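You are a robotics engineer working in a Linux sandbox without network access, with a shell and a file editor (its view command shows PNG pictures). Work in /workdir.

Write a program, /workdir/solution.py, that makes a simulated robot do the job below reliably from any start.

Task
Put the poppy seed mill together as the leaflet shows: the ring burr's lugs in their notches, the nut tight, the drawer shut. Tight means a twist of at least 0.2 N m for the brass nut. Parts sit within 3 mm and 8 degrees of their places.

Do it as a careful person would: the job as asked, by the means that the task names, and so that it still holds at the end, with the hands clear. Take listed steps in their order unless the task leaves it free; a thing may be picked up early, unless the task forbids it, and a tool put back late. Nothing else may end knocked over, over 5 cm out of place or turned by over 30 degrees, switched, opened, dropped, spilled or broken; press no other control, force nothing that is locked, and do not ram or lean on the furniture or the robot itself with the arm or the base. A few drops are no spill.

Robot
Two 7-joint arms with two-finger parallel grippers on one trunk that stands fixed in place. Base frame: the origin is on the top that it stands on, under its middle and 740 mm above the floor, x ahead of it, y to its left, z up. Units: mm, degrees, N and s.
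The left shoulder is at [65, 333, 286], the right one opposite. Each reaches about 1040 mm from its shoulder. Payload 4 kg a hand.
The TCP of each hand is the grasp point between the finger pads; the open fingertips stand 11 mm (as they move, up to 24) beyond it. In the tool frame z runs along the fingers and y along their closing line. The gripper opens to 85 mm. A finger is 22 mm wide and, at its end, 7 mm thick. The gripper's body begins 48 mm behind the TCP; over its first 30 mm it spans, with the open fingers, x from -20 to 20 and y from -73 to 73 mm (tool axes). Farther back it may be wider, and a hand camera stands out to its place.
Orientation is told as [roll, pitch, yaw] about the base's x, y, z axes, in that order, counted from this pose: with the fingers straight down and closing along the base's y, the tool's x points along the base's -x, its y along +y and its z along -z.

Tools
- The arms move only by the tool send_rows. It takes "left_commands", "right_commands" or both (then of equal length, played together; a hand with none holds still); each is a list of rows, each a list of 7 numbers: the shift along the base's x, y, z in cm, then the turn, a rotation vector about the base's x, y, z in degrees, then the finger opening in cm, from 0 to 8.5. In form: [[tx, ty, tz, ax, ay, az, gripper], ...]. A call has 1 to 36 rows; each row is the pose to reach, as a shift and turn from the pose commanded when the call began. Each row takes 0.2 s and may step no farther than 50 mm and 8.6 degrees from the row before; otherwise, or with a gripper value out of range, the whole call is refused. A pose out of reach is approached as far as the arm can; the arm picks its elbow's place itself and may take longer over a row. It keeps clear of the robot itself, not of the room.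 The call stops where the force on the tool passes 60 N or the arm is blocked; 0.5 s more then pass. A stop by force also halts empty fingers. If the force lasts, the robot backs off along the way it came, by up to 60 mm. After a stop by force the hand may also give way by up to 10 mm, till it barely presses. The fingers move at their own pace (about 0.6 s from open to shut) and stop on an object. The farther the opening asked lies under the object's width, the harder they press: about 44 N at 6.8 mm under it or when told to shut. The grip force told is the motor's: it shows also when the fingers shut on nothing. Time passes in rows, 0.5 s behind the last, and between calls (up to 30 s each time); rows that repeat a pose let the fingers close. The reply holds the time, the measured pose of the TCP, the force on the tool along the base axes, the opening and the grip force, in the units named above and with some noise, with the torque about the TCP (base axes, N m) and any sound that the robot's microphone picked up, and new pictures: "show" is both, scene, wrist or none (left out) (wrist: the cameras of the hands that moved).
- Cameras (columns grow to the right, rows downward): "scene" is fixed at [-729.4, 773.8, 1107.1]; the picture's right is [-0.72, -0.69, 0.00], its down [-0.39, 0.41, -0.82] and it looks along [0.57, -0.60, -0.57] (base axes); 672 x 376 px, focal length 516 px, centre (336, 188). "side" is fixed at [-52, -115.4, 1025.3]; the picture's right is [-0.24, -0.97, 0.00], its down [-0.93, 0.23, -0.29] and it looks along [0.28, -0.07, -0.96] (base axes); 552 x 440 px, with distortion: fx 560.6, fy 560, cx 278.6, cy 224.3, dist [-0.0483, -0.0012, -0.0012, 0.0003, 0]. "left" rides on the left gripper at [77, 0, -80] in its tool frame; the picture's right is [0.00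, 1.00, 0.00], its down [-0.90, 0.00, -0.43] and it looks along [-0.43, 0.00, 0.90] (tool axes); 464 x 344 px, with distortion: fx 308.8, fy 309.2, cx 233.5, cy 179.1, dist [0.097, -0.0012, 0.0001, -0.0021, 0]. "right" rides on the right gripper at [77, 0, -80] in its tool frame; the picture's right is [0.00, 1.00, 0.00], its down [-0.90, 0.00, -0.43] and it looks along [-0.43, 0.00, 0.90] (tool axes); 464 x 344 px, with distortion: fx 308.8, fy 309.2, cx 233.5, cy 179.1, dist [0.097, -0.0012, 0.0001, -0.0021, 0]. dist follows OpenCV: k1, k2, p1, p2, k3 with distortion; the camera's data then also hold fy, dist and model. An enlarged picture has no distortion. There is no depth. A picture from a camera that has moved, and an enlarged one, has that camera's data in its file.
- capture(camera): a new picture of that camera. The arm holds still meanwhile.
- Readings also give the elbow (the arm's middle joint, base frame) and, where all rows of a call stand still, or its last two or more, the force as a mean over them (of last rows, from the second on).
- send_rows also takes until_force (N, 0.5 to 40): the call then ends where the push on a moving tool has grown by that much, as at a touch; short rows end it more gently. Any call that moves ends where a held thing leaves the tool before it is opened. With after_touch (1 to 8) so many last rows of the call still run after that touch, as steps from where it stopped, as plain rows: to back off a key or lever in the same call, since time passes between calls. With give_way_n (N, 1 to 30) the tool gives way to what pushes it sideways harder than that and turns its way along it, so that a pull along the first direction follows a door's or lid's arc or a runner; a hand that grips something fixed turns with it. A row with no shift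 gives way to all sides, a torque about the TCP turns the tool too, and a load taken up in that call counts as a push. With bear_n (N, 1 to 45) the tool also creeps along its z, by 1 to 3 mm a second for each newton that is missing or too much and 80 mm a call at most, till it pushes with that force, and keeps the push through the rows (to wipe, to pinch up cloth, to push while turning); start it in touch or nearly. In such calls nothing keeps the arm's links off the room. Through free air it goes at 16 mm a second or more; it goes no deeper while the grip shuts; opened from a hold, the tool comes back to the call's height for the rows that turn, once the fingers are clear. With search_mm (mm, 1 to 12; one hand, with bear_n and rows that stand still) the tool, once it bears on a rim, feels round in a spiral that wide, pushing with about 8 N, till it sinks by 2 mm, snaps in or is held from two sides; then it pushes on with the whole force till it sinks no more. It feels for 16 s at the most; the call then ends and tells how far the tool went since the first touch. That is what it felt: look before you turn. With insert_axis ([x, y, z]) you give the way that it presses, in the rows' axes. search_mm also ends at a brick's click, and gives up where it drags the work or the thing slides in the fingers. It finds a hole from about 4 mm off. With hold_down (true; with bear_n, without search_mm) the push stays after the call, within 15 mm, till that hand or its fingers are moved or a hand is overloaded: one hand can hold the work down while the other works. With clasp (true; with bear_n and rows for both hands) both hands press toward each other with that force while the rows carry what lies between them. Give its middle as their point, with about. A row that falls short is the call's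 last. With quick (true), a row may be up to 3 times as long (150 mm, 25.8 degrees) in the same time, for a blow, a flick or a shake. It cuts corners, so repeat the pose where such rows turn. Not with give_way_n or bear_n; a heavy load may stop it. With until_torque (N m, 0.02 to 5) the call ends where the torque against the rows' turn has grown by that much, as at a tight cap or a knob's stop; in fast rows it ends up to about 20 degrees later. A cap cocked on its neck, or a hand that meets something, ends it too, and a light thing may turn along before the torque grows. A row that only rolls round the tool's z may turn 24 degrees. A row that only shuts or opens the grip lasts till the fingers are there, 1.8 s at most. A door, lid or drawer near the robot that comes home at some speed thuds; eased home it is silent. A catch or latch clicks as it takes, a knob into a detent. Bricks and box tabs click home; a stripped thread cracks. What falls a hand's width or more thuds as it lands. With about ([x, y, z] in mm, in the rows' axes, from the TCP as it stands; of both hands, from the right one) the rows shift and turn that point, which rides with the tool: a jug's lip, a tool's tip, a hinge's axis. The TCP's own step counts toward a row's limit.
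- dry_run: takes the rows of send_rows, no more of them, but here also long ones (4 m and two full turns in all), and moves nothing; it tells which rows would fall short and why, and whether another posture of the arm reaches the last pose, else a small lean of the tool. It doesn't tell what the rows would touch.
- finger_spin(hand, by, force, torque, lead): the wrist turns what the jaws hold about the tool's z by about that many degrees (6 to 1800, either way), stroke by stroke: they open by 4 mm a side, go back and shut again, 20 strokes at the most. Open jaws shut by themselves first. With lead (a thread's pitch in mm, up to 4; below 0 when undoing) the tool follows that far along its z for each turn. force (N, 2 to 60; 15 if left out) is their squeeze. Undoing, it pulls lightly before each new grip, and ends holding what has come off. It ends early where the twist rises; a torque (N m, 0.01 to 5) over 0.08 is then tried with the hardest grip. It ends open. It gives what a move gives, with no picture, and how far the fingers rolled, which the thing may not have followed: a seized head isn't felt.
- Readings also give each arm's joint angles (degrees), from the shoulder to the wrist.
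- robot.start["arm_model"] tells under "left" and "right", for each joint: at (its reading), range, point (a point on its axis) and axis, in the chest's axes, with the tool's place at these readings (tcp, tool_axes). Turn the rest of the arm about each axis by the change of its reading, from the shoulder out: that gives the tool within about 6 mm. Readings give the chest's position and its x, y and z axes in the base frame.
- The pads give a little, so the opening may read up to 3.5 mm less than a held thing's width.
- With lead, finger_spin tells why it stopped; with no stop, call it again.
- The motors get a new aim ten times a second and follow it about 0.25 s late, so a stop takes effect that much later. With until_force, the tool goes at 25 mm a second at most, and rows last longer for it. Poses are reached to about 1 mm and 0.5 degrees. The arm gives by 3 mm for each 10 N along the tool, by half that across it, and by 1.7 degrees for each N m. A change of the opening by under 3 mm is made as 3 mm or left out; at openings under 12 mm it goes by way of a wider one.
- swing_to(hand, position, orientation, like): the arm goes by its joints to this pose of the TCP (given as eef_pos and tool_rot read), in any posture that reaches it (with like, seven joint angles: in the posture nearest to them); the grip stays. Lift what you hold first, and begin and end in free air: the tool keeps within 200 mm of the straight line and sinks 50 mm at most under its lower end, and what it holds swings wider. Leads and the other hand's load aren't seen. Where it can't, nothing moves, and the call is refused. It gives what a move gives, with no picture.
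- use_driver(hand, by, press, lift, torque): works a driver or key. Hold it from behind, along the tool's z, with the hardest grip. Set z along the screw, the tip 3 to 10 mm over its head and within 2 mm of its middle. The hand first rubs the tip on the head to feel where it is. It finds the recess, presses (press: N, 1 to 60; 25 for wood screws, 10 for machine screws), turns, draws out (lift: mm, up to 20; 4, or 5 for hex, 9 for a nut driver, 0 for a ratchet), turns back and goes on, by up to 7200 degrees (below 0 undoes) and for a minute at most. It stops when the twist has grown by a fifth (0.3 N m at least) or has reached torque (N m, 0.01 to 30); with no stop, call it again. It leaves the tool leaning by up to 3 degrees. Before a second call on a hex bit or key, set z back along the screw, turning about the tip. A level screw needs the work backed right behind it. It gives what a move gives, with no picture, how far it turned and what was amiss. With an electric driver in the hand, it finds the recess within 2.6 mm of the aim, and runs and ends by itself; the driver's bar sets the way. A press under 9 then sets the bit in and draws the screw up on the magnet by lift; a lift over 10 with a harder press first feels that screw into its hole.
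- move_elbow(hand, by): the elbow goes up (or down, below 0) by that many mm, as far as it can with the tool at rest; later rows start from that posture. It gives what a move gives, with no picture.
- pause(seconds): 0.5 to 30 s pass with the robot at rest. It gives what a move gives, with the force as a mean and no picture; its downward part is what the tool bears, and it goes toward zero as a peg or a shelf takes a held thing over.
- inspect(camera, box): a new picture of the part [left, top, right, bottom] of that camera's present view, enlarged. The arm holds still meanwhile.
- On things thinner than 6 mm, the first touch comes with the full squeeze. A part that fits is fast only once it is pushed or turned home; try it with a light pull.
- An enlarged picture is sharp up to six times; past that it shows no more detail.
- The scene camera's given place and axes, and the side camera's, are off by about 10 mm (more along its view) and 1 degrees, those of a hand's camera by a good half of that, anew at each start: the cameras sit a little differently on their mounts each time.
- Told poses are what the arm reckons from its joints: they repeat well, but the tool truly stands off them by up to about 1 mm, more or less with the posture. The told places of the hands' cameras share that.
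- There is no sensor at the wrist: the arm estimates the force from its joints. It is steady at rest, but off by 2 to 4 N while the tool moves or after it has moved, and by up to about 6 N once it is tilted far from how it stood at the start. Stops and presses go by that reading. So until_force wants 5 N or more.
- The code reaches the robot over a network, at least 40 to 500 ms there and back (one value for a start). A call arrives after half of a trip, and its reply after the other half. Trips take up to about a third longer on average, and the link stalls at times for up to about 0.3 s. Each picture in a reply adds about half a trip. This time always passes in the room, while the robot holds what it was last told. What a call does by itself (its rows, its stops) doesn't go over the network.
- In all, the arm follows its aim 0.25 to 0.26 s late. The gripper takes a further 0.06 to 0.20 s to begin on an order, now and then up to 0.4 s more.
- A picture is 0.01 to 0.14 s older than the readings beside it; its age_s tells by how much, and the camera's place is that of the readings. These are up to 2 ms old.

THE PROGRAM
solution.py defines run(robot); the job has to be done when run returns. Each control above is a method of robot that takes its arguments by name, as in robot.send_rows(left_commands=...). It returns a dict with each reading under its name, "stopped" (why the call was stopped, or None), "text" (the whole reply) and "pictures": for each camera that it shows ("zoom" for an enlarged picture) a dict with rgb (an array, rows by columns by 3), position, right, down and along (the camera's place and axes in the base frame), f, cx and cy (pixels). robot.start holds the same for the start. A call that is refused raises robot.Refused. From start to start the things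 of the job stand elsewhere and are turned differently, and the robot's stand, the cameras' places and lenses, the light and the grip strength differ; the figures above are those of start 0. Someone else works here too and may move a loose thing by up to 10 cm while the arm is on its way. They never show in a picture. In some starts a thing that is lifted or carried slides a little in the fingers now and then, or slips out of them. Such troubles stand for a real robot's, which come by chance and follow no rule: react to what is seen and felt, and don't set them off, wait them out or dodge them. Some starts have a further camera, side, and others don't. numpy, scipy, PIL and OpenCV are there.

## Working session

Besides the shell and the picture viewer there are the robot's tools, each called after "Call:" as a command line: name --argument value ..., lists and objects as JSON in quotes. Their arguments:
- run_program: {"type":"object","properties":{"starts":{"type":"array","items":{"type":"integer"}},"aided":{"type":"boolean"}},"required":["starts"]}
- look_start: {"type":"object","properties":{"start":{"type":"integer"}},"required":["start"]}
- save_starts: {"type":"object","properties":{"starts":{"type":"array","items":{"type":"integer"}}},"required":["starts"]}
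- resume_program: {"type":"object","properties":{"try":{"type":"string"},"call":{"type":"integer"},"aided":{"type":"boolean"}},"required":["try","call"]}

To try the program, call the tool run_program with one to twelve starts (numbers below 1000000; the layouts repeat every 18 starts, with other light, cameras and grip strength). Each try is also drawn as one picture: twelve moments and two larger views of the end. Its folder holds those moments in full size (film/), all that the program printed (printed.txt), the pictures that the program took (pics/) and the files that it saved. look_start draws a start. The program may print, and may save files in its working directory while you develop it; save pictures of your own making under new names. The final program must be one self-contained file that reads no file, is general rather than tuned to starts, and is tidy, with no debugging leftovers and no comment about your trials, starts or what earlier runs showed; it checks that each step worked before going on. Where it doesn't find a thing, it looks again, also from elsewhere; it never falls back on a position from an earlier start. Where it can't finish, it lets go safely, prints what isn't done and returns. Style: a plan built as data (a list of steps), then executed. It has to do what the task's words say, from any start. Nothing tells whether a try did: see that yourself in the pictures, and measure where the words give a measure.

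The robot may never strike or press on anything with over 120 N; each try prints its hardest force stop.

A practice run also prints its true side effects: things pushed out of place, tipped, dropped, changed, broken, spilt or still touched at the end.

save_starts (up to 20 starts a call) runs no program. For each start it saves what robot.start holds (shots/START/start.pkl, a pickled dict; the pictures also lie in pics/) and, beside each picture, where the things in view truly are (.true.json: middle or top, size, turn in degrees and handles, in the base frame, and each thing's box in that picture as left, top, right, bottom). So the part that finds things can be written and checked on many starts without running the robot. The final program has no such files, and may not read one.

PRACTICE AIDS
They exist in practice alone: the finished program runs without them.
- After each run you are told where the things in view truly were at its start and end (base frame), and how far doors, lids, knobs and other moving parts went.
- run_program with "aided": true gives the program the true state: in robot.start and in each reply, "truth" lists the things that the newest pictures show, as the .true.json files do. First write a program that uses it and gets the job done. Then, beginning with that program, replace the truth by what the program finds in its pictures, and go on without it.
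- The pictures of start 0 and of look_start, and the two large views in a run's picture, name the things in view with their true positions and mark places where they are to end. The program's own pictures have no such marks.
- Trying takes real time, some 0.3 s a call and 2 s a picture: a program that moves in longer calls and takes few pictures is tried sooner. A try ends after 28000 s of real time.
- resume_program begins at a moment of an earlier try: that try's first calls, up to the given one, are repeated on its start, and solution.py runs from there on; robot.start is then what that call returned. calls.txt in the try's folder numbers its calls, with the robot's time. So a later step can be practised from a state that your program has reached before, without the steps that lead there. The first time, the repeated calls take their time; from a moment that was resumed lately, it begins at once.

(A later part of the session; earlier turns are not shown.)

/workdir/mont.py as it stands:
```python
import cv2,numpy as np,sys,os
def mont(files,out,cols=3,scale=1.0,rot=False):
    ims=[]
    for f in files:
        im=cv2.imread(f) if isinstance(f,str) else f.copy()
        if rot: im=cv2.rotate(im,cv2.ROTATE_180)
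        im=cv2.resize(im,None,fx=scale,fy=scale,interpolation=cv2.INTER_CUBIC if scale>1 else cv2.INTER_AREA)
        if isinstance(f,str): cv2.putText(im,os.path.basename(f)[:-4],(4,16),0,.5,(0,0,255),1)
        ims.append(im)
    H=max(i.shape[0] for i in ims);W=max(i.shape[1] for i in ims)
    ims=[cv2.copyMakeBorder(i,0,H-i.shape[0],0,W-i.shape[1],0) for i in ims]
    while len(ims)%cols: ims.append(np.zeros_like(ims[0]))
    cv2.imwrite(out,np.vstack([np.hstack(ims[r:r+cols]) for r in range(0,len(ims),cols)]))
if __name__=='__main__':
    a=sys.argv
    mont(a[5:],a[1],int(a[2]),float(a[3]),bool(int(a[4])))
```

View /workdir/v/a.png

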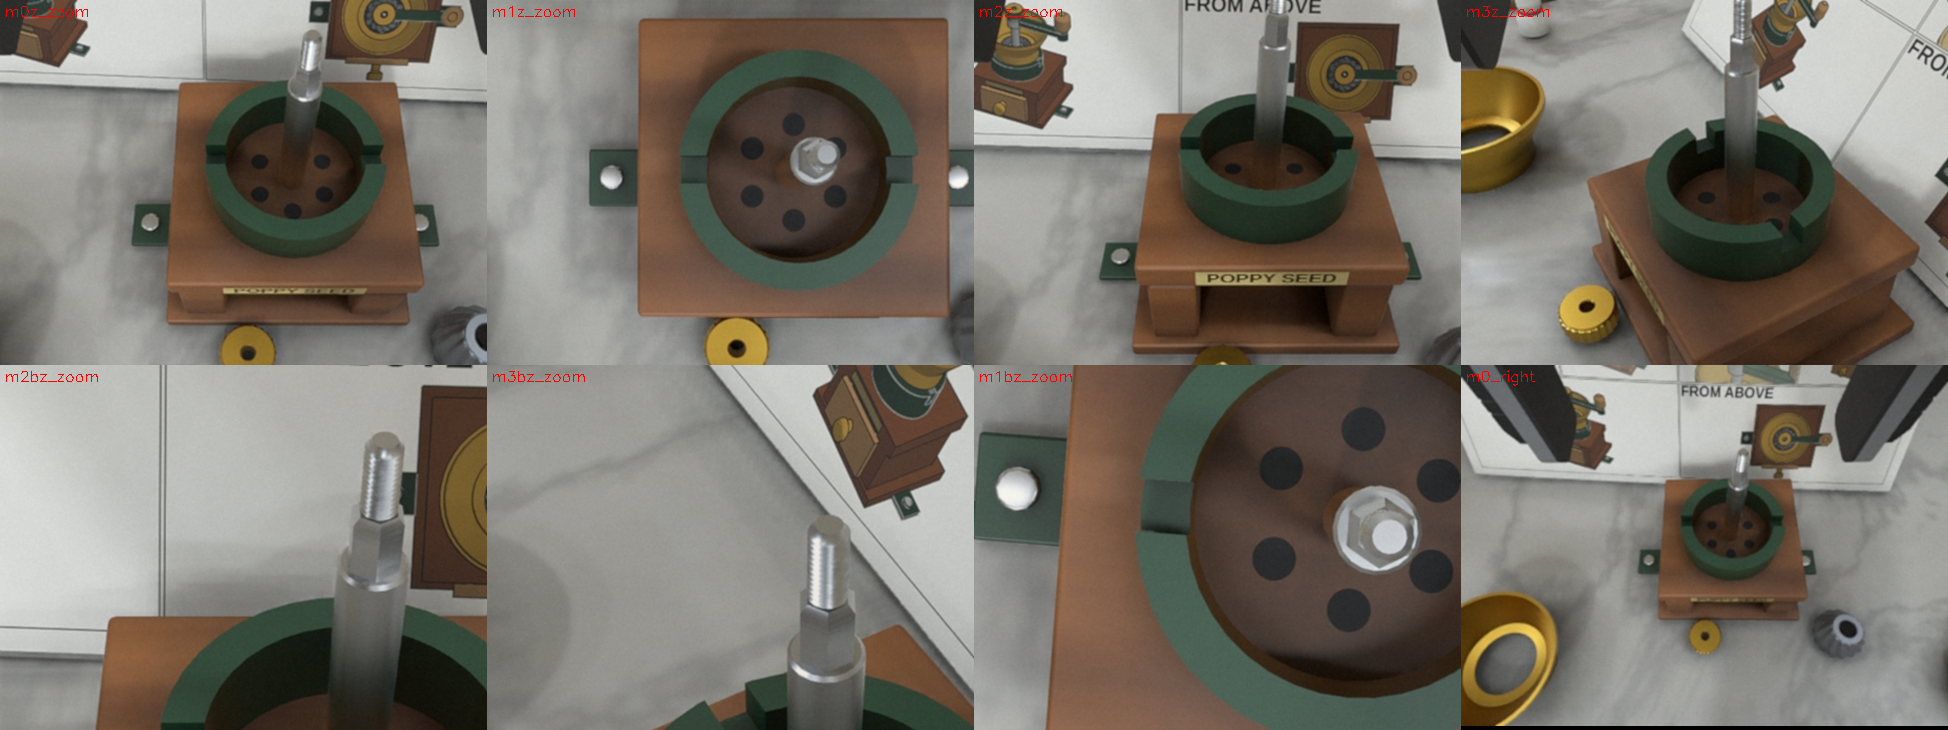

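View /workdir/v/b.png

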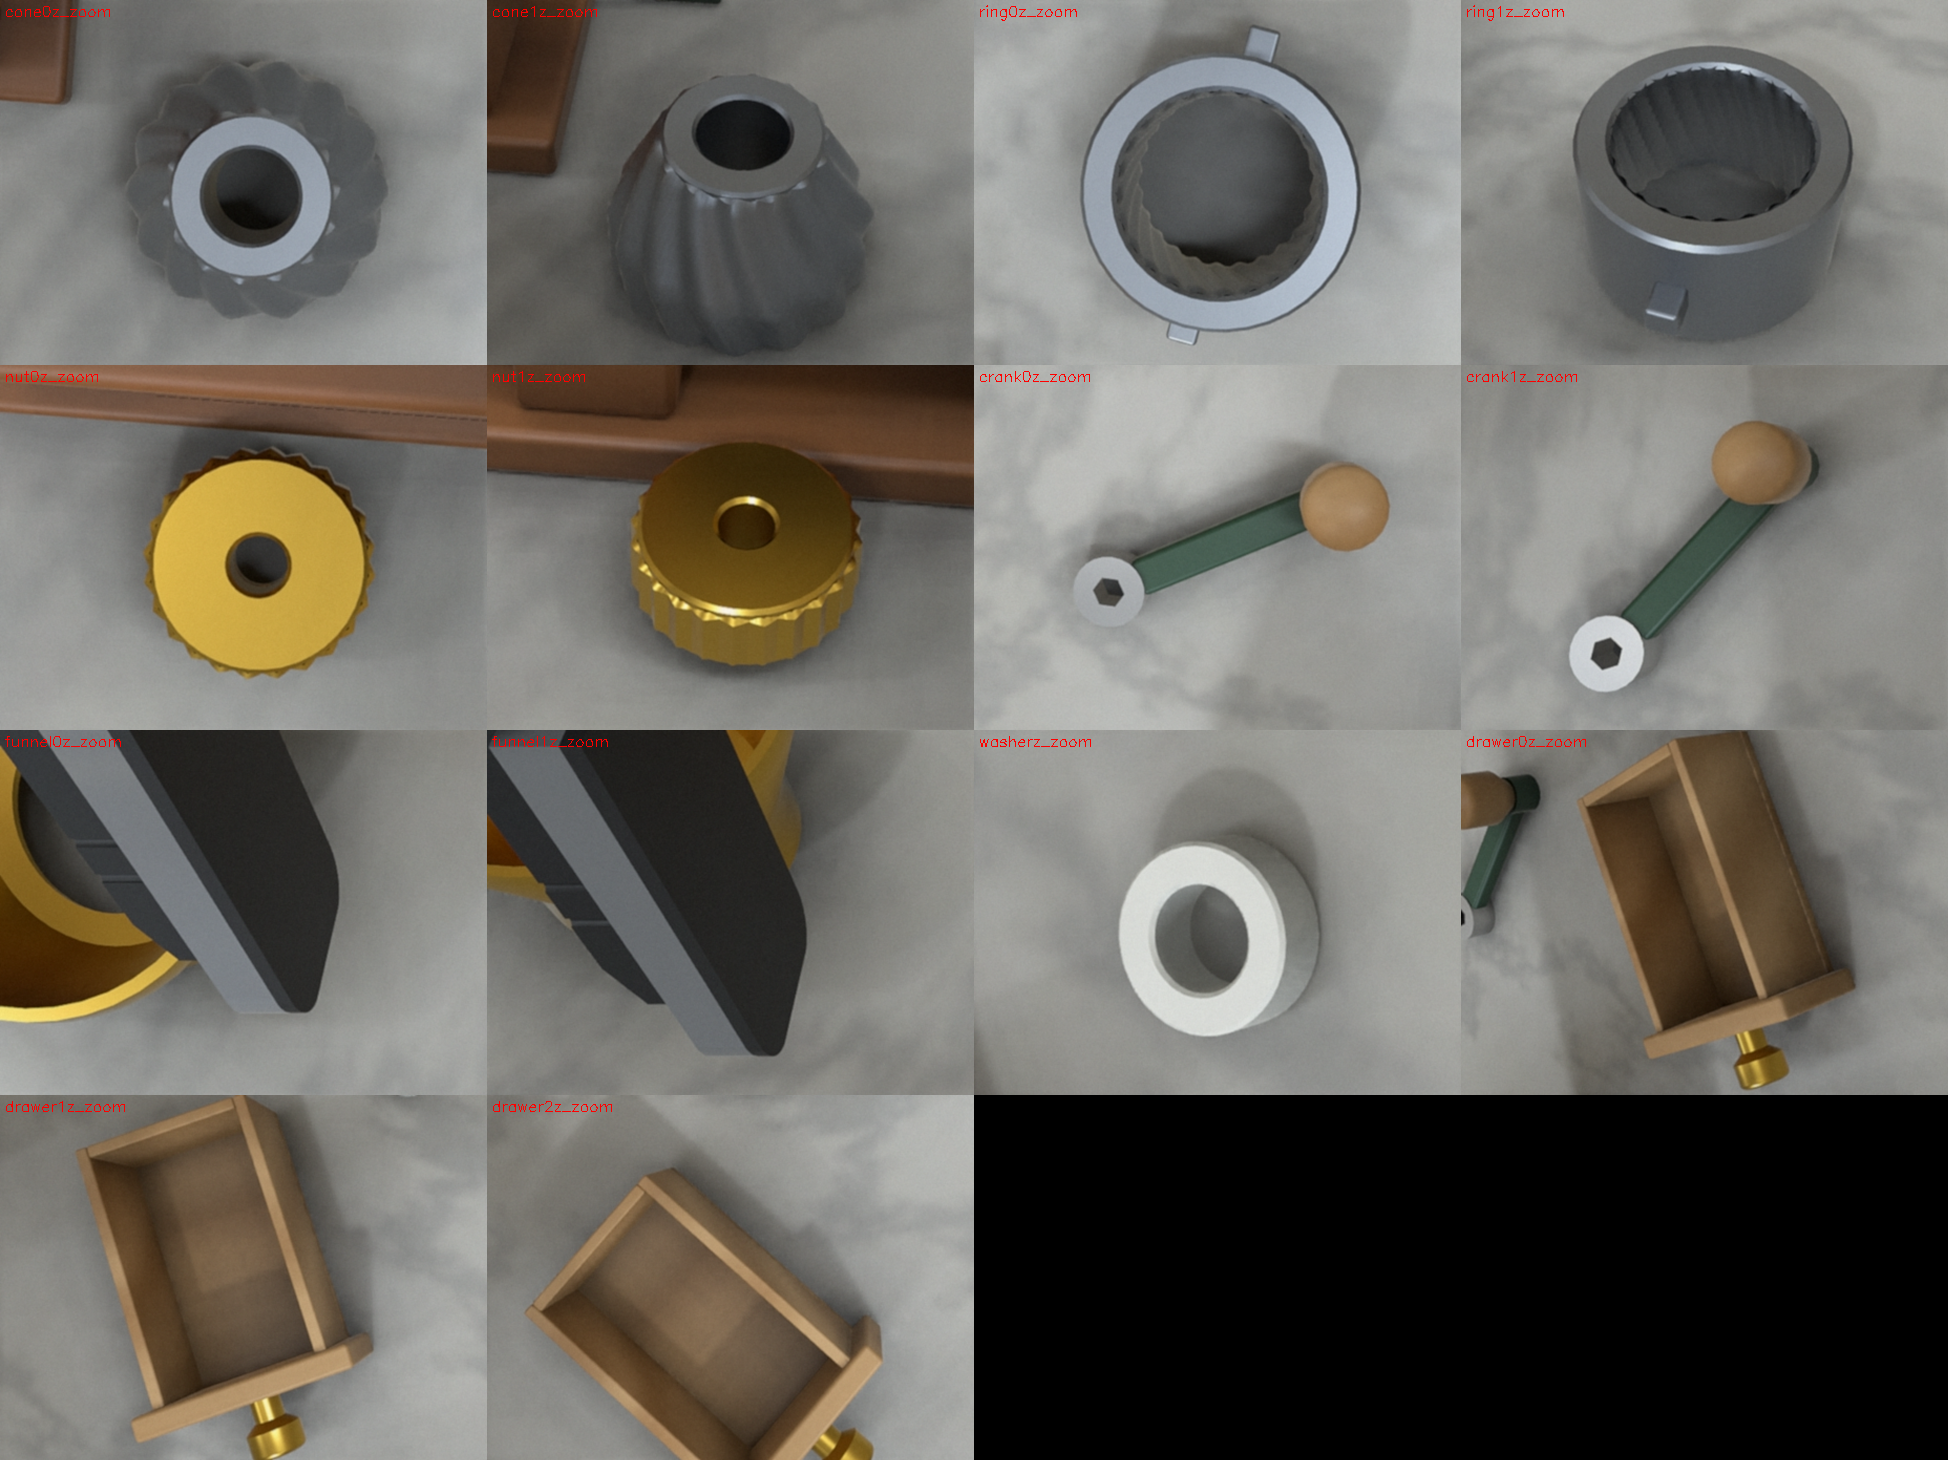

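```bash
cd /workdir; python3 -c "
import pickle
for n in ['m0','m1','m2','m3','cone0','ring0','nut0','nut1','crank0','funnel0','funnel1','crank1','washer','drawer0','drawer1','drawer2']:
    r=pickle.load(open(f'runs/004_start6/{n}.pkl','rb'))
    print(n,r['time_s'],r['right_eef_pos'],r['right_tool_rot'],r['right_joint angles'],r['right_contact_force'],[l for l in r['text'].split('\n') if not l.split(':')[0] in r])
print(r['text']); print(r.keys())
"
```

```text
m0 4.7 [379.9, -324.8, 215.1] [-0.1, 0.0, 0.1] [24.7, 8.3, 27.3, 116.9, -4.5, 55.7, -175.0] [-0.9, -0.1, -1.3] []
m1 7.5 [447.8, -325.3, 214.7] [0.2, 25.0, 0.1] [15.9, 35.5, 26.4, 82.6, -11.1, 90.1, -168.1] [-1.8, 1.2, 0.0] []
m2 12.5 [329.4, -324.5, 188.2] [0.0, -20.5, -0.2] [92.6, 31.4, 128.4, 145.1, -50.9, 49.4, -111.0] [1.2, 0.7, -1.4] []
m3 18.7 [378.3, -409.5, 188.2] [0.0, -20.5, 60.1] [91.2, -23.9, 111.8, 123.3, 2.5, 44.7, -98.6] [0.7, 1.5, -0.8] []
cone0 29.5 [399.4, -435.6, 110.7] [2.0, 27.3, 5.4] [152.9, -41.4, 160.7, 95.7, 18.1, 73.3, -175.5] [-1.4, -0.1, -0.8] []
ring0 35.9 [365.7, -536.7, 115.2] [2.3, 30.5, 5.5] [143.0, -42.8, 163.0, 92.9, 23.3, 76.6, -165.4] [-0.9, 1.9, -0.6] []
nut0 42.8 [399.3, -327.2, 165.5] [2.6, 30.6, 5.8] [174.6, -36.3, 175.2, 91.9, 3.6, 82.6, -175.6] [-2.2, -0.8, -1.2] []
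nut1 45.8 [292.8, -327.3, 146.1] [-1.2, -9.7, 5.0] [159.8, 1.1, 166.3, 145.3, -2.2, 26.0, -166.7] [0.0, -0.2, -1.3] []
crank0 49.0 [307.1, -313.7, 121.8] [4.5, 34.9, 7.5] [175.2, -35.1, 175.0, 109.4, 2.7, 70.8, -175.8] [-2.2, -0.6, 0.2] []
funnel0 50.9 [307.1, -313.7, 121.9] [4.6, 34.9, 7.5] [175.2, -35.1, 175.0, 109.5, 2.6, 70.7, -175.8] [-2.3, -0.5, 0.3] []
funnel1 53.5 [230.5, -314.4, 108.5] [1.3, 6.6, 6.3] [170.4, -9.8, 172.9, 145.1, 1.8, 31.8, -172.9] [-0.3, 0.4, -2.3] []
crank1 58.0 [266.4, -433.4, 165.9] [-0.1, 21.5, -20.0] [147.5, -18.1, 175.0, 119.6, 4.9, 63.8, -175.5] [-1.6, -0.3, -0.8] []
washer 61.7 [255.8, -680.4, 156.4] [21.1, 26.9, -11.3] [106.8, -48.1, 155.7, 76.0, 17.4, 93.7, -149.8] [-1.2, 2.2, -0.5] []
drawer0 64.4 [199.4, -643.5, 187.2] [49.2, 29.0, 2.1] [98.9, -55.6, 153.2, 71.7, 13.2, 112.3, -139.4] [-1.2, 0.8, -0.1] []
drawer1 67.6 [199.1, -551.8, 177.5] [0.1, 21.3, -19.8] [109.3, -19.6, 154.4, 116.8, 18.7, 66.5, -165.6] [-0.5, 0.1, -1.6] []
drawer2 70.4 [223.4, -566.5, 177.6] [0.5, 21.2, -49.6] [118.8, -22.8, 175.3, 108.8, 4.1, 69.7, -175.2] [-2.4, 1.4, 0.1] []
time_s: 70.4
left_eef_pos: [399.9, 149.5, 349.7]
left_tool_rot: [0.0, -0.1, 0.0]
left_contact_force: [-0.6, 1.8, 0.8]
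left_wrist_torque: [-0.05, -0.1, -0.09]
left_grip_width: 85.2
left_finger_force: 0.0
left_joint angles: [16.5, 10.6, -14.0, 87.2, 2.6, 82.4, 149.4]
left_elbow: [134.1, 314.0, 700.0]
right_eef_pos: [223.4, -566.5, 177.6]
right_tool_rot: [0.5, 21.2, -49.6]
right_contact_force: [-2.4, 1.4, 0.1]
right_wrist_torque: [-0.21, -0.16, -0.04]
right_grip_width: 85.2
right_finger_force: 0.0
right_joint angles: [118.8, -22.8, 175.3, 108.8, 4.1, 69.7, -175.2]
right_elbow: [154.0, -463.9, 674.0]
right hand out of reach, approached as far as the arm can: row 5 (row 5: joint 3, 7 at its end (1 is at the shoulder); short by 8.0 mm and 8.0 degrees)
right joints allow a turn about the tool's z of: [0.0, -360.0]
chest position: [0.0, -0.1, 285.9]
chest axes: [[1.0, 0.0, 0.0], [0.0, 1.0, 0.0], [0.0, 0.0, 1.0]]
dict_keys(['stopped', 'text', 'time_s', 'left_eef_pos', 'left_tool_rot', 'left_contact_force', 'left_wrist_torque', 'left_grip_width', 'left_finger_force', 'left_joint angles', 'left_elbow', 'right_eef_pos', 'right_tool_rot', 'right_contact_force', 'right_wrist_torque', 'right_grip_width', 'right_finger_force', 'right_joint angles', 'right_elbow', 'right hand out of reach, approached as far as the arm can', "right joints allow a turn about the tool's z of", 'chest position', 'chest axes', 'pictures'])
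```

View /workdir/runs/004_start6/film.png

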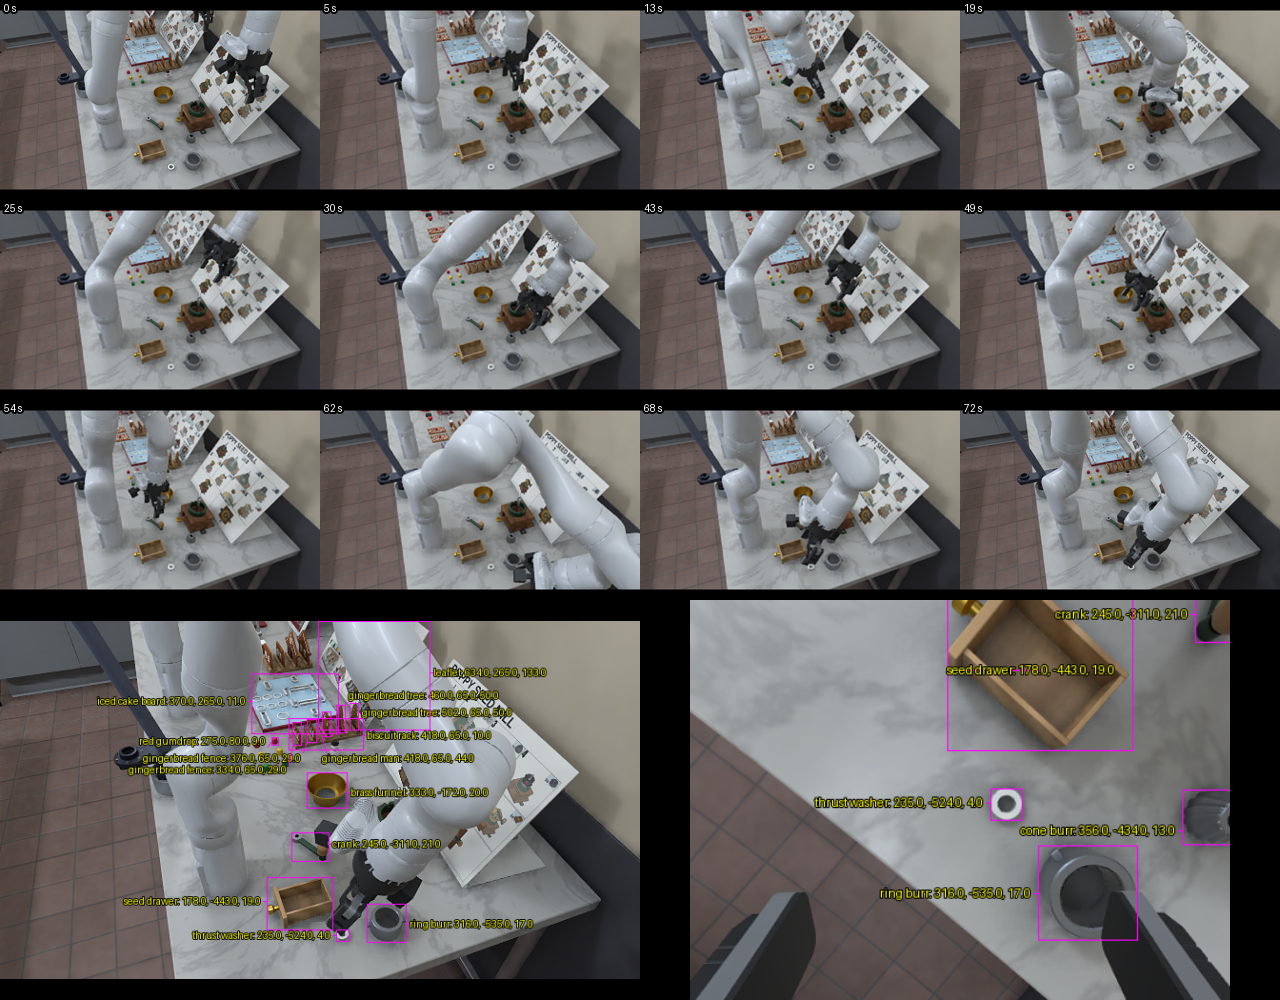

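```bash
cd /workdir
cat > kin.py <<'E'
import numpy as np, cv2, pickle, time
from scipy.spatial.transform import Rotation as Rot
DOWN=np.diag([-1.,1.,-1.])
def rpy2R(rpy): return Rot.from_euler('xyz',rpy,degrees=True).as_matrix()@DOWN
def R2rpy(R): return Rot.from_matrix(R@DOWN).as_euler('xyz',degrees=True)
def tool(yaw,tilt=0,roll=0): return rpy2R([roll,tilt,yaw])
class Chain:
    def __init__(s,start,hand):
        m=start['arm_model'][hand]; o=np.array(start['chest position'])
        s.q0=np.array(m['at']); s.lim=np.array(m['range']); s.axis=np.array(m['axis']); s.axis/=np.linalg.norm(s.axis,axis=1)[:,None]
        s.point=np.array(m['point'])+o; s.tcp=np.array(m['tcp'])+o; s.R=np.array(m['tool_axes']).T
        s.K=[np.cross(np.eye(3),a) for a in s.axis]
    def fk(s,q):
        d=np.radians(np.atleast_2d(q)-s.q0); n=len(d)
        R=np.tile(np.eye(3),(n,1,1)); t=np.zeros((n,3)); P=[];A=[]
        for j in range(7):
            P.append(R@s.point[j]+t); A.append(R@s.axis[j])
            R=R@(np.eye(3)+np.sin(d[:,j,None,None])*s.K[j]+(1-np.cos(d[:,j,None,None]))*(s.K[j]@s.K[j]))
            t=P[-1]-R@s.point[j]
        return R@s.tcp+t,R@s.R,np.stack(P,1),np.stack(A,1)
    def ik(s,p,R,swivel=0.):
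        p=np.atleast_2d(p); R=R.reshape(-1,3,3); n=len(p)
        w=p-310*R[:,:,2]-s.point[0]; az=np.degrees(np.arctan2(w[:,1],w[:,0])); sg=s.axis[0,2]
        q=np.tile([0,25.,swivel,90,0,65,0],(n,1)); q[:,0]=sg*az
        _,R1,_,_=s.fk(q); M=R1.transpose(0,2,1)@R
        q[:,6]=np.degrees(np.arctan2(M[:,1,0]-M[:,0,1],M[:,0,0]+M[:,1,1]))*np.sign(s.axis[6]@s.R[:,2])
        free=[0,1,3,4,5,6]
        for it in range(14):
            p1,R1,P,A=s.fk(q)
            e=np.hstack([(p-p1)/300,Rot.from_matrix(R@R1.transpose(0,2,1)).as_rotvec()])
            J=np.concatenate([np.cross(A,p1[:,None]-P)/300,A],2)[:,free]
            dq=np.linalg.solve(J@J.transpose(0,2,1)+1e-3*np.eye(6),(J@e[:,:,None]))[:,:,0]
            q[:,free]+=np.degrees(dq*np.minimum(1,.5/np.abs(dq).max(1,keepdims=True).clip(1e-9)))
            q[:,3]=q[:,3].clip(5,170)
        q=(q+180)%360-180
        m=np.minimum(q-s.lim[:,0],s.lim[:,1]-q).min(1)
        return q,np.where(np.linalg.norm(e,axis=1)<3e-3,m,-99)
E
python3 - <<'E'
from kin import *
st=pickle.load(open('shots/6/start.pkl','rb'))
c=Chain(st,'right')
for n in ['m0','m1','m2','crank1','washer','drawer0']:
    r=pickle.load(open(f'runs/004_start6/{n}.pkl','rb'))
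    p,R,P,A=c.fk(r['right_joint angles']); print(p[0]-r['right_eef_pos'],R2rpy(R[0])-r['right_tool_rot'])
np.set_printoptions(precision=1,suppress=True)
for h in ['right','left']:
  c=Chain(st,h)
  for P in [[420,-335,180],[330,-130,180],[300,-330,20],[310,-330,20],[160,-380,20]]:
    print(h,P,c.ik(P,tool(90)))
t=time.time(); c.ik(np.tile([330,-130,180],(1000,1)),np.tile(tool(90),(1000,1,1))); print(time.time()-t)
E
```

```text
[ 0.23249552 -0.40446876  0.10503484] [ 0.01783303 -0.0912815   0.00972866]
[ 0.64240908 -0.65596817  0.56779392] [-0.08144063 -0.08823644 -0.05262598]
[-0.00731531 -0.08750855  0.01454971] [ 0.0683788  -0.01083664  0.03116637]
[-0.13637033 -0.24687517  0.09370741] [-0.0068623   0.01298329  0.01964404]
[ 0.42079411 -0.36127451  0.4968156 ] [-0.06414328 -0.03837957 -0.00477277]
[-0.21628215 -0.41322728  0.04219651] [-0.04081782 -0.00393124 -0.12680018]
right [420, -335, 180] (array([[ -1. ,  16.3,   0. , 113.3,   0. ,  50.4, -89. ]]), array([31.7]))
right [330, -130, 180] (array([[  36.3,   13.5,    0. ,  117.3,    0. ,   49.2, -126.3]]), array([27.7]))
right [300, -330, 20] (array([[ -0.3,  31.9,   0. , 144.9,  -0. ,   3.3, -89.7]]), array([0.1]))
right [310, -330, 20] (array([[ -0.3,  32. ,   0. , 143.1,  -0. ,   4.9, -89.7]]), array([1.9]))
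right [160, -380, 20] (array([[-27.3,  45.1,   0. , 170. ,   0. , -36.3, -62.7]]), array([-99.]))
left [420, -335, 180] (array([[  61.5,  125.4,    0. ,   62.3,   -0. , -155.9,   28.6]]), array([-99.]))
left [330, -130, 180] (array([[59.4, 36.4,  0. , 79.1, -0. , 64.5, 30.6]]), array([52.5]))
left [300, -330, 20] (array([[69.9, 71.9,  0. , 34.1, -0. , 73.9, 20.1]]), array([32.1]))
left [310, -330, 20] (array([[69.1, 72.8,  0. , 32.2, -0. , 75.1, 20.9]]), array([30.2]))
left [160, -380, 20] (array([[81.9, 75.9,  0. , 25. , -0. , 79.2,  8.1]]), array([23.]))
0.08810663223266602
```

```bash
cd /workdir; cat > base1.py <<'E'
CAM=np.array([77,0,-80.]); AL=np.array([-.43,0,.903]); DN=np.array([-.903,0,-.43])
def proj(pic,P):
    d=np.array(P,float)-pic['position']; x,y,z=d@pic['right'],d@pic['down'],d@pic['along']
    return pic['cx']+pic['f']*x/z, pic['cy']+pic['f']*y/z, z
class A:
    def __init__(s,robot,h):
        s.r=robot; s.h=h; s.c=Chain(robot.start,h) if 'arm_model' in robot.start else Chain(pickle.load(open('/workdir/shots/7/start.pkl','rb')),h); s.g=robot.start[h+'_grip_width']; s.upd(robot.start)
    def upd(s,rep):
        s.rep=rep; s.p=np.array(rep[s.h+'_eef_pos']); s.R=rpy2R(rep[s.h+'_tool_rot']); s.q=np.array(rep[s.h+'_joint angles'])
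        ex=[l for l in rep['text'].split('\n') if not l.split(':')[0].startswith((s.h+'_','left_','right_','chest','time')) and 'joints allow' not in l]
        if ex: print('   ',ex)
        return rep
    def st(s,tag=''):
        r=s.rep;h=s.h
        print(tag,r['time_s'],r[h+'_eef_pos'],r[h+'_tool_rot'],'F',r[h+'_contact_force'],'T',r[h+'_wrist_torque'],'w',r[h+'_grip_width'],r[h+'_finger_force'],r['stopped'] or '')
    def swing(s,p,R):
        q,m=s.c.ik(p,R)
        if m[0]<2: print('unreachable',p,q); return None
        try: rep=s.upd(s.r.swing_to(hand=s.h,position=[float(x) for x in p],orientation=R2rpy(R).tolist(),like=q[0].tolist()))
        except s.r.Refused as e: print('refused',e); return None
        print('swing',np.round(s.p-p,1),np.round(s.q-q[0],1),rep['time_s'])
        return rep
    def move(s,p=None,R=None,g=None,step=40,ast=8,hold=0,**kw):
        p=s.p if p is None else np.array(p,float); R=s.R if R is None else R; s.g=s.g if g is None else g
        d=p-s.p; rv=Rot.from_matrix(R@s.R.T).as_rotvec(degrees=True)
        n=max(1,int(np.ceil(max(np.linalg.norm(d)/step,np.linalg.norm(rv)/ast))))
        rows=[[float(x) for x in [*(d*k/n/10),*(rv*k/n),min(8.5,s.g/10)]] for k in list(range(1,n+1))+[n]*hold]
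        return s.upd(s.r.send_rows(**{s.h+'_commands':rows},**kw))
    def save(s,rep,name):
        for k,v in rep['pictures'].items():
            pickle.dump({**v,'p':s.p,'R':s.R},open(name+'.pkl','wb')); cv2.imwrite(f'{name}.png',v['rgb'][:,:,::-1])
    def zoom(s,name,T,size):
        pic=dict(position=s.p+s.R@CAM,right=s.R[:,1],down=s.R@DN,along=s.R@AL,f=309,cx=233.5,cy=179)
        u,v,z=proj(pic,T); w=size*309/z/2
        s.save(s.r.inspect(camera=s.h,box=[max(0,u-w*4/3),max(0,v-w),min(464,u+w*4/3),min(344,v+w)]),name)
    def view(s,name,T,yaw,tilt,dist,size):
        R=tool(yaw,tilt); p=np.array(T)-dist*(R@AL)-R@CAM
        if s.swing(p,R) is None: return False
        s.upd(s.r.pause(seconds=.5)); s.zoom(name,T,size); return True
E
cat kin.py base1.py > solution.py; cat >> solution.py <<'E'
def run(robot):
    L=A(robot,'left'); R=A(robot,'right')
    L.swing([350,250,350],tool(90))
    M=np.array([418,-178,0])
    for i,(yaw,tilt) in enumerate([(60,-20),(60,10),(120,-10),(180,-5),(180,20),(240,-10),(300,-20),(340,-20),(340,5)]):
        if R.view(f'm{i}',M+[0,0,70],yaw,tilt,300,170):
            R.zoom(f's{i}',M+[0,0,145],60)
    R.swing([300,-550,350],tool(90))
    for n,T,s,d in [('funnel',[392,66,20],115,220),('drawer',[207,-33,19],135,240),('crank',[227,-286,21],105,240),('cone',[311,-215,13],50,260),('washer',[223,-205,4],40,240),('nut',[142,-211,7],40,260)]:
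        for i,(yaw,tilt) in enumerate([(0,15),(80,-15),(170,-20),(240,0)] if n!='nut' else [(170,20),(150,-20),(240,0)]):
            L.view(f'{n}{i}',T,yaw,tilt,d,s)
    L.swing([350,250,350],tool(90))
    for i,(yaw,tilt) in enumerate([(60,15),(90,-20),(130,-10),(300,0)]):
        R.view(f'ring{i}',[401,-306,17],yaw,tilt,280,85)
E
```

```text
(no output)
```

Call:
run_program --starts '[7]'

```text
start 7: the program ran to its end; ended at 250 s after 108 calls; force stops 0; side effects: none; picture: runs/005_start7/film.png
truly, at the start (base frame, mm): thrust washer middle [223.0, -205.0, 4.0], turned -66.0 degrees; cone burr middle [311.0, -215.0, 13.0], turned -96.0 degrees; ring burr middle [401.0, -306.0, 17.0], turned -49.0 degrees; brass funnel middle [392.0, 66.0, 20.0], turned -69.0 degrees; crank middle [227.0, -286.0, 21.0], turned -109.0 degrees; seed drawer middle [207.0, -33.0, 19.0], turned 138.0 degrees; brass nut middle [142.0, -211.0, 7.0], turned -143.0 degrees; leaflet middle [625.0, -125.0, 133.0], turned -91.0 degrees; sugar snowman middle [410.0, 175.0, 24.0], turned -90.0 degrees; gingerbread tree middle [502.0, 265.0, 50.0], turned -90.0 degrees
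truly, at the end (base frame, mm): thrust washer middle [223.0, -205.0, 4.0], turned -66.0 degrees; cone burr middle [311.0, -215.0, 13.0], turned -96.0 degrees; ring burr middle [401.0, -306.0, 17.0], turned -49.0 degrees; brass funnel middle [392.0, 66.0, 20.0], turned -69.0 degrees; crank middle [227.0, -286.0, 21.0], turned -109.0 degrees; seed drawer middle [207.0, -33.0, 19.0], turned 138.0 degrees; brass nut middle [142.0, -211.0, 7.0], turned -143.0 degrees; leaflet middle [625.0, -125.0, 133.0], turned -91.0 degrees; gingerbread man middle [418.0, 265.0, 44.0], turned -90.0 degrees; gingerbread fence middle [334.0, 265.0, 29.0], turned -90.0 degrees; gingerbread tree middle [460.0, 265.0, 50.0], turned -90.0 degrees; gingerbread fence middle [376.0, 265.0, 29.0], turned -90.0 degrees; gingerbread tree middle [502.0, 265.0, 50.0], turned -90.0 degrees; sugar snowman middle [410.0, 175.0, 24.0], turned -90.0 degrees; biscuit rack middle [418.0, 265.0, 10.0], turned -90.0 degrees; yellow gumdrop middle [275.0, 228.0, 9.0], turned -90.0 degrees
  0.1 -2.2  0.1  0.9 -0.1 -0.7] 31.1
swing [-0.   0.5 -0.3] [-1.4 -0.  -2.1  0.1  0.8  0.  -1. ] 34.6
swing [-0.3  0.2  0.2] [-5.  -0.1 -5.3 -0.1  0.2  0.  -0.5] 38.2
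swing [-0.1 -0.  -0.1] [ 3.  -0.2  3.7  0.3 -0.7 -0.   0.8] 42.7
swing [ 0.  -0.4  0.3] [13.5 -0.2 14.2  0.3 -0.5  0.2  0.6] 53.9
swing [-0.1  0.1 -0.3] [-2.3  0.2 -3.7 -0.2  2.1 -0.1 -1.9] 58.5
swing [-0.2  0.4  0.1] [-0.1 -0.1 -0.2 -0.   0.3  0.2 -0.1] 65.9
swing [-0.4 -0.1  0.4] [ 0.8 -0.2  1.1  0.1 -0.6  0.1  0.4] 70.8
swing [ 0.6  0.3 -0.1] [ 1.1 -0.1  1.6  0.2 -1.2 -0.2  1.3] 76.5
swing [-0.2  0.2  0.2] [-2.9  0.2 -3.9 -0.3  1.8 -0.  -1.9] 89.7
swing [-0.5 -0.1  0.5] [-0.7  0.1 -1.  -0.1  0.4  0.2 -0.4] 97.1
swing [ 0.6  0.3 -0.7] [-0.3 -0.  -0.4  0.2  0.1 -0.3  0. ] 101.7
swing [0.4 0.1 0.1] [ 1.6 -0.   2.1 -0.  -0.9  0.1  1. ] 108.1
swing [ 0.2  0.2 -0. ] [-1.2  0.1 -4.1 -0.   3.5 -0.4 -1.6] 121.9
unreachable [ 216.46077176 -345.7709335   146.28031999] [[  80.26047026  110.22666876    0.            5.          173.8532782
   168.37252944 -168.4538525 ]]
unreachable [ 297.29650378 -298.39517027  140.51384736] [[  61.35651066  118.67145494    0.            5.         -128.19754181
   168.47563019 -177.63397098]]
swing [ 0.  -0.2  0.1] [ 0.5  0.1  1.4 -0.2 -1.3  0.3  0.8] 136.2
swing [-0.   0.   0.1] [-1.3  0.4 -3.7 -0.5  2.8  0.1 -1.7] 150.9
unreachable [ 298.20660412 -287.55495345  153.49909662] [[  72.93650543  110.37375646    0.            5.          165.04558458
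   169.50149278 -170.35480483]]
unreachable [ 395.3381294  -229.87108772  146.54332286] [[ 52.44922065 109.84875989   0.           5.         -47.4812701
  166.73467826 -87.19609563]]
swing [ 0.2 -0.1 -0.1] [ 1.2  0.1  2.4 -0.1 -1.7  0.3  1.4] 165.0
swing [ 0.1  0.1 -0. ] [ 0.2  0.1  0.4 -0.1 -0.2  0.3 -0.2] 179.1
swing [ 0.2 -0.1  0. ] [ 0.5  0.2  1.5 -0.6 -1.2  0.6  0.6] 186.0
swing [ 0.  -0.1 -0.4] [ 0.1 -0.1  0.4  0.3 -0.3 -0.2  0.1] 191.2
swing [ 0.3 -0.1 -0.1] [ 1.  -0.1  2.   0.  -1.7  0.   1.3] 197.3
swing [-0.1  0.3 -0.1] [-0.1  0.1  0.  -0.3 -0.3  0.2  0.2] 200.9
swing [-0.1  0.2  0.1] [-0.3 -0.2 -0.8  0.5  0.6 -0.5 -0.3] 205.7
swing [-0.5 -0.  -0.3] [ 0.5  0.   0.8 -0.  -0.5  0.1  0.4] 212.6
swing [-0.4 -0.4  0.1] [ 3.9 -0.2  3.9  0.2  0.   0.  -0.2] 225.2
swing [-0.1  0.2 -0.5] [ 1.2 -0.1  1.6  0.2 -0.6 -0.3  1.1] 230.6
swing [-0.4 -0.1  0. ] [-0.   0.1 -0.2 -0.1  0.4  0.1 -0.5] 237.1
swing [0.8 0.2 0. ] [ 0.5  0.1  0.3 -0.1  0.2  0.  -0.3] 239.8
swing [-0.2 -0.3 -0.2] [-1.7  0.1 -1.8 -0.1  0.3  0.2 -0.3] 249.0
```

```bash
cd /workdir; d=runs/005_start7; head -8 $d/printed.txt; grep -v swing $d/printed.txt | grep -v -i unreach | head; python3 mont.py v/a.png 4 1.0 0 $d/m?.png $d/funnel?.png $d/drawer?.png
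```

```text
swing [ 0.   0.5 -0.2] [ 3.5 -0.2  3.7  0.2 -0.1  0.   0.5] 3.9
swing [-0.1 -0.3  0.1] [20.1 -0.5 20.   0.4  0.6  0.  -0.4] 7.2
swing [-0.1  0.8 -0.5] [ 1.3 -0.1  1.7  0.2 -0.6 -0.3  0.7] 11.8
swing [ 0.   0.3 -0.3] [ 0.3  0.1  0.2 -0.1 -0.1  0.  -0.2] 18.1
swing [-0.  -0.2  0.3] [-0.9  0.1 -1.7 -0.2  0.9  0.2 -0.8] 22.3
swing [-0.3 -0.1  0.1] [-3.3  0.1 -3.4 -0.1  0.1  0.1 -0.2] 25.8
swing [ 0.1  0.  -0.7] [-1.4  0.1 -2.2  0.1  0.9 -0.1 -0.7] 31.1
swing [-0.   0.5 -0.3] [-1.4 -0.  -2.1  0.1  0.8  0.  -1. ] 34.6
   168.37252944 -168.4538525 ]]
   168.47563019 -177.63397098]]
   169.50149278 -170.35480483]]
  166.73467826 -87.19609563]]
```

View /workdir/v/a.png

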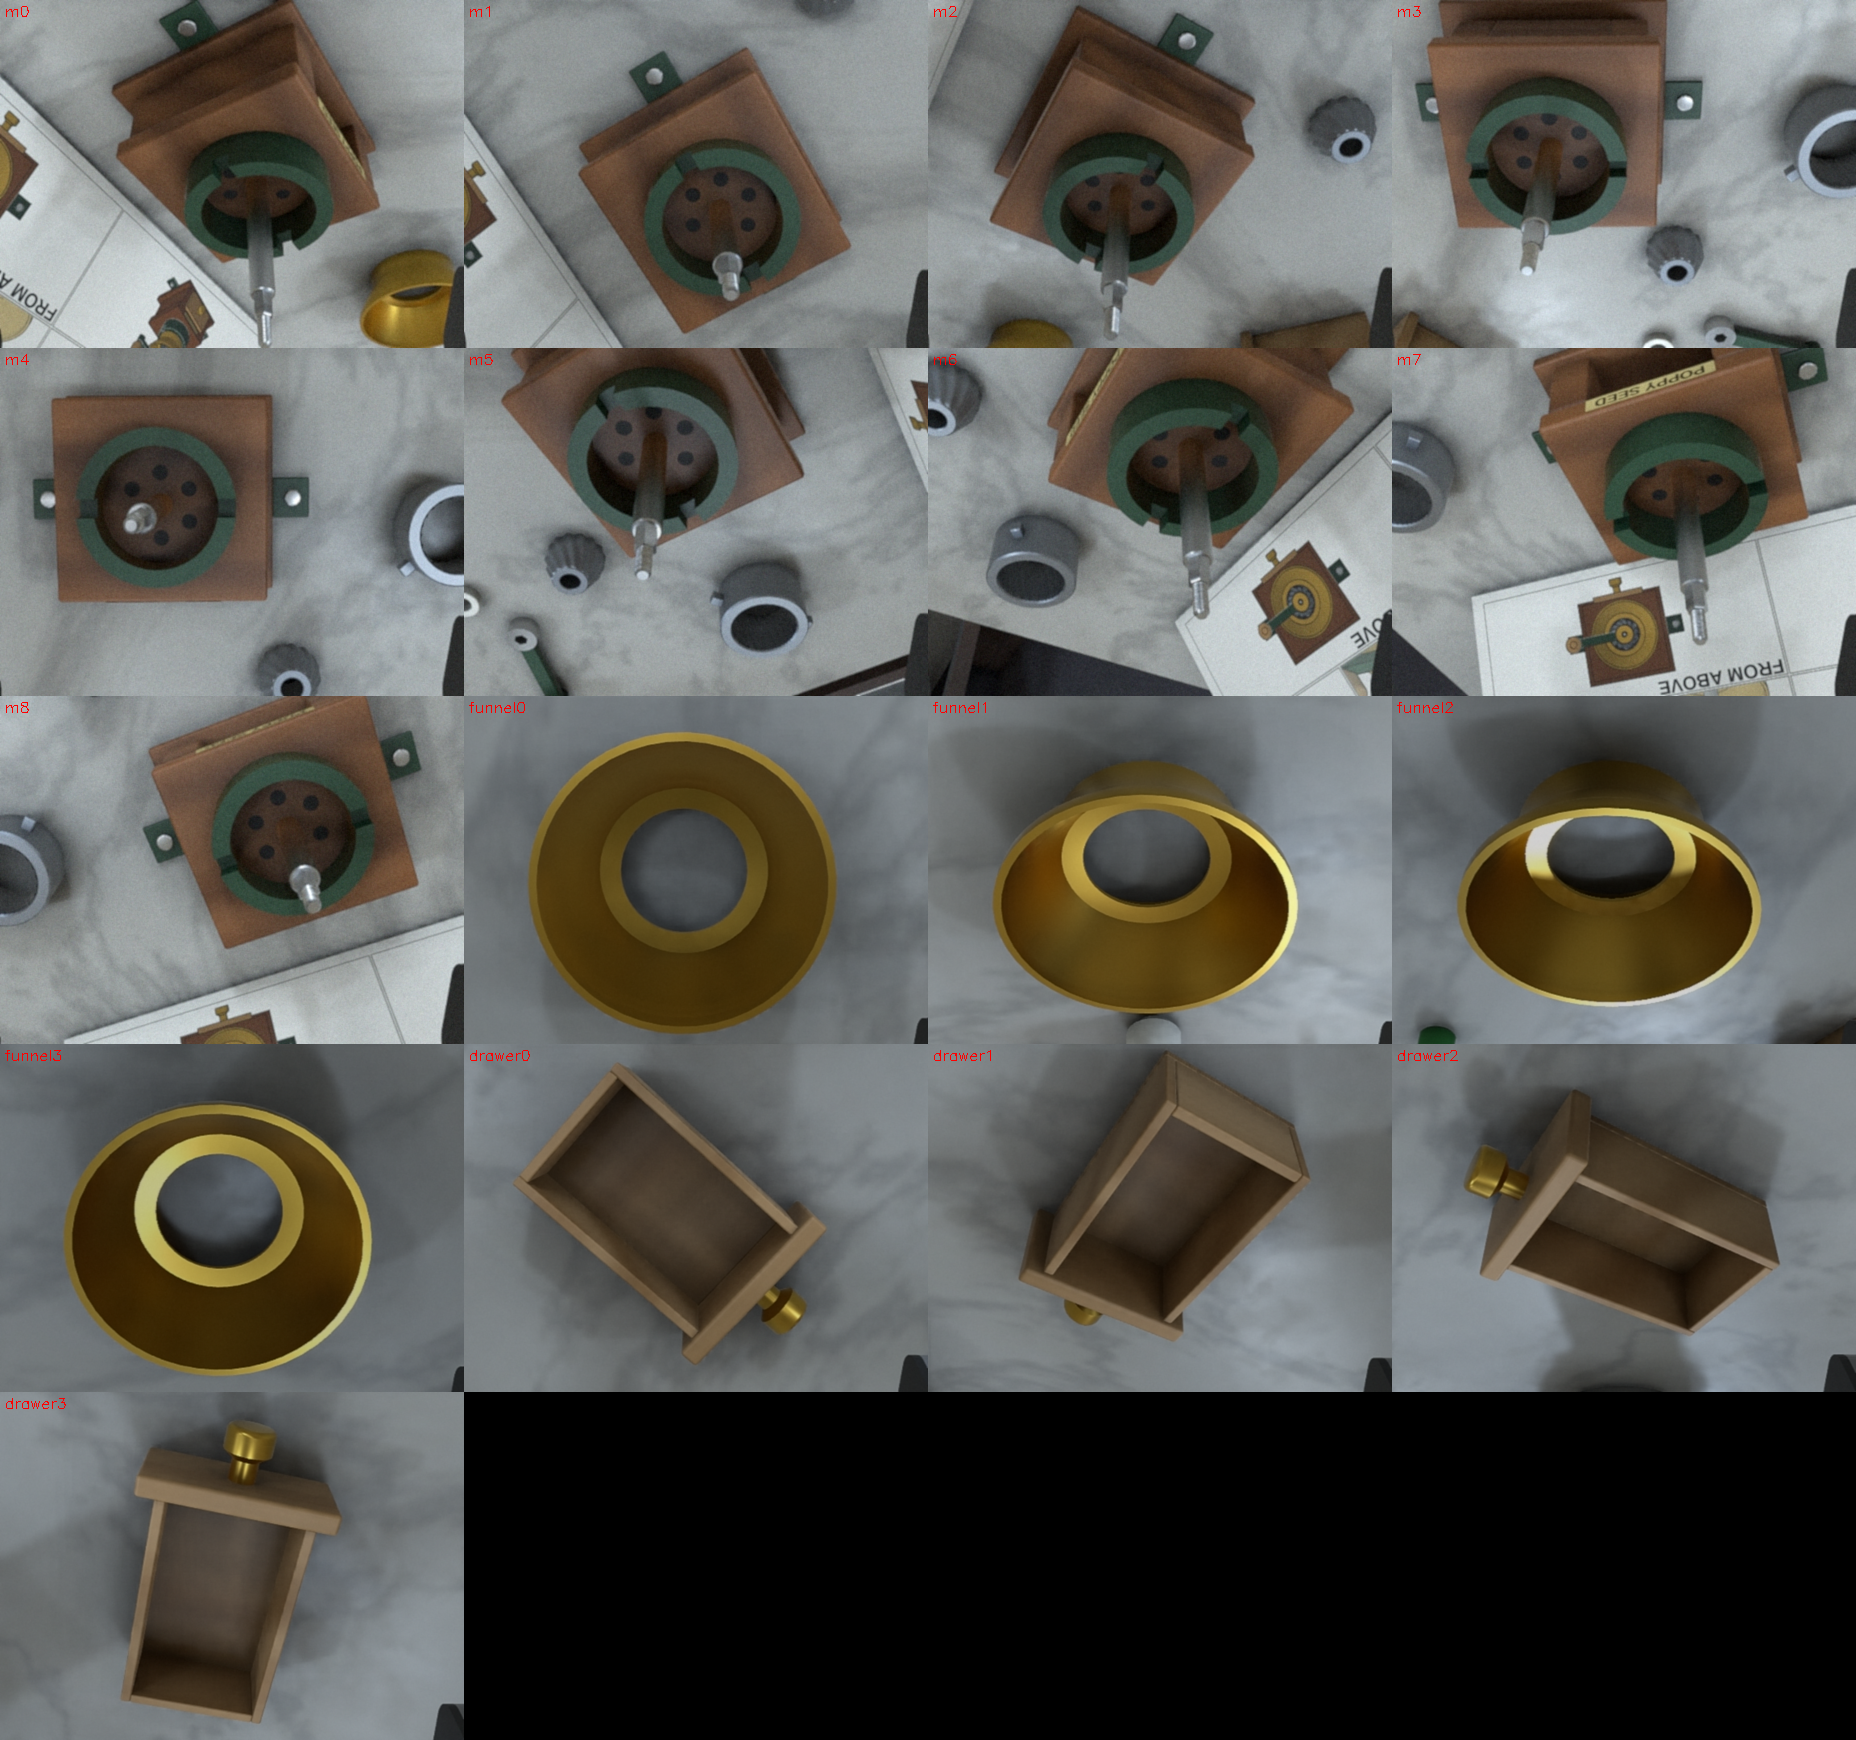

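```bash
cd /workdir; cat > geo.py <<'E'
import numpy as np, cv2, pickle
from scipy.spatial.transform import Rotation as Rot
from scipy.optimize import least_squares
np.set_printoptions(precision=2,suppress=True,linewidth=160)
def load(f):
    p=pickle.load(open(f,'rb'))
    return p
def cam(p,c=np.zeros(6)):
    R=np.array([p['right'],p['down'],p['along']]).T
    return p['position']+R@c[:3], R@Rot.from_rotvec(c[3:],degrees=True).as_matrix()
def proj(p,P,c=np.zeros(6),off=.5):
    t,R=cam(p,c); d=(np.asarray(P,float)-t)@R
    return d[...,:2]/d[...,2:]*p['f']+[p['cx']-off,p['cy']-off]
def ray(p,uv,c=np.zeros(6)):
    t,R=cam(p,c); d=R@np.array([(uv[0]+.5-p['cx'])/p['f'],(uv[1]+.5-p['cy'])/p['f'],1]); return t,d/np.linalg.norm(d)
def onz(p,uv,z,c=np.zeros(6)):
    t,d=ray(p,uv,c); return t+d*(z-t[2])/d[2]
def tri(obs,c=np.zeros(6)):
    A=np.zeros((3,3));b=np.zeros(3)
    for p,uv in obs:
        t,d=ray(p,uv,c); M=np.eye(3)-np.outer(d,d); A+=M;b+=M@t
    return np.linalg.solve(A,b)
E
python3 - <<'E'
from geo import *
d='runs/005_start7/'
P={i:load(d+f'm{i}.pkl') for i in range(9)}
obs={'tip':{0:(264,340),1:(267,293),2:(185,333),3:(135,270),4:(131,177),5:(179,226),6:(273,262),7:(307,291),8:(313,209)},
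'boltR':{0:(187,28),1:(190,76),2:(259,41),3:(293,103),4:(293,149),8:(164,146)},
'boltL':{3:(40,105),4:(48,151),7:(416,23),8:(402,61)},
'cFR':{0:(302,76),1:(288,66),2:(326,156),3:(263,225),4:(265,251),8:(152,75),7:(148,80)},
'cBR':{0:(117,155),1:(116,173),2:(156,57),3:(268,43),4:(268,53),8:(226,251),7:(228,215)},
'cBL':{1:(221,332),2:(63,220),3:(36,43),4:(52,52),8:(418,188),7:(416,167)},
'cFL':{0:(380,208),1:(386,244),2:(225,284),3:(68,226),4:(60,254),8:(359,13)}}
names=list(obs)
X0=np.array([tri([(P[i],uv) for i,uv in obs[n].items()]) for n in names])
def res(x):
    return np.concatenate([proj(P[i],x[6+3*k:9+3*k],x[:6])-uv for k,n in enumerate(names) for i,uv in obs[n].items()]+[x[:3]/6,x[3:6]/.6])
r=least_squares(res,np.r_[np.zeros(6),X0.ravel()],loss='soft_l1')
print(r.x[:6],np.std(r.fun)); print(dict(zip(names,r.x[6:].reshape(-1,3))))
E
```

```text
[ 1.55  3.92  0.98 -0.46  0.17  0.29] 2.3877419163388596
{'tip': array([ 418.86, -144.7 ,  150.83]), 'boltR': array([ 419.02, -216.21,    6.08]), 'boltL': array([418.77, -73.03,   5.99]), 'cFR': array([ 370.08, -197.29,   56.34]), 'cBR': array([ 471.31, -197.41,   55.57]), 'cBL': array([471.47, -91.41,  55.12]), 'cFL': array([370.33, -93.26,  57.66])}
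```

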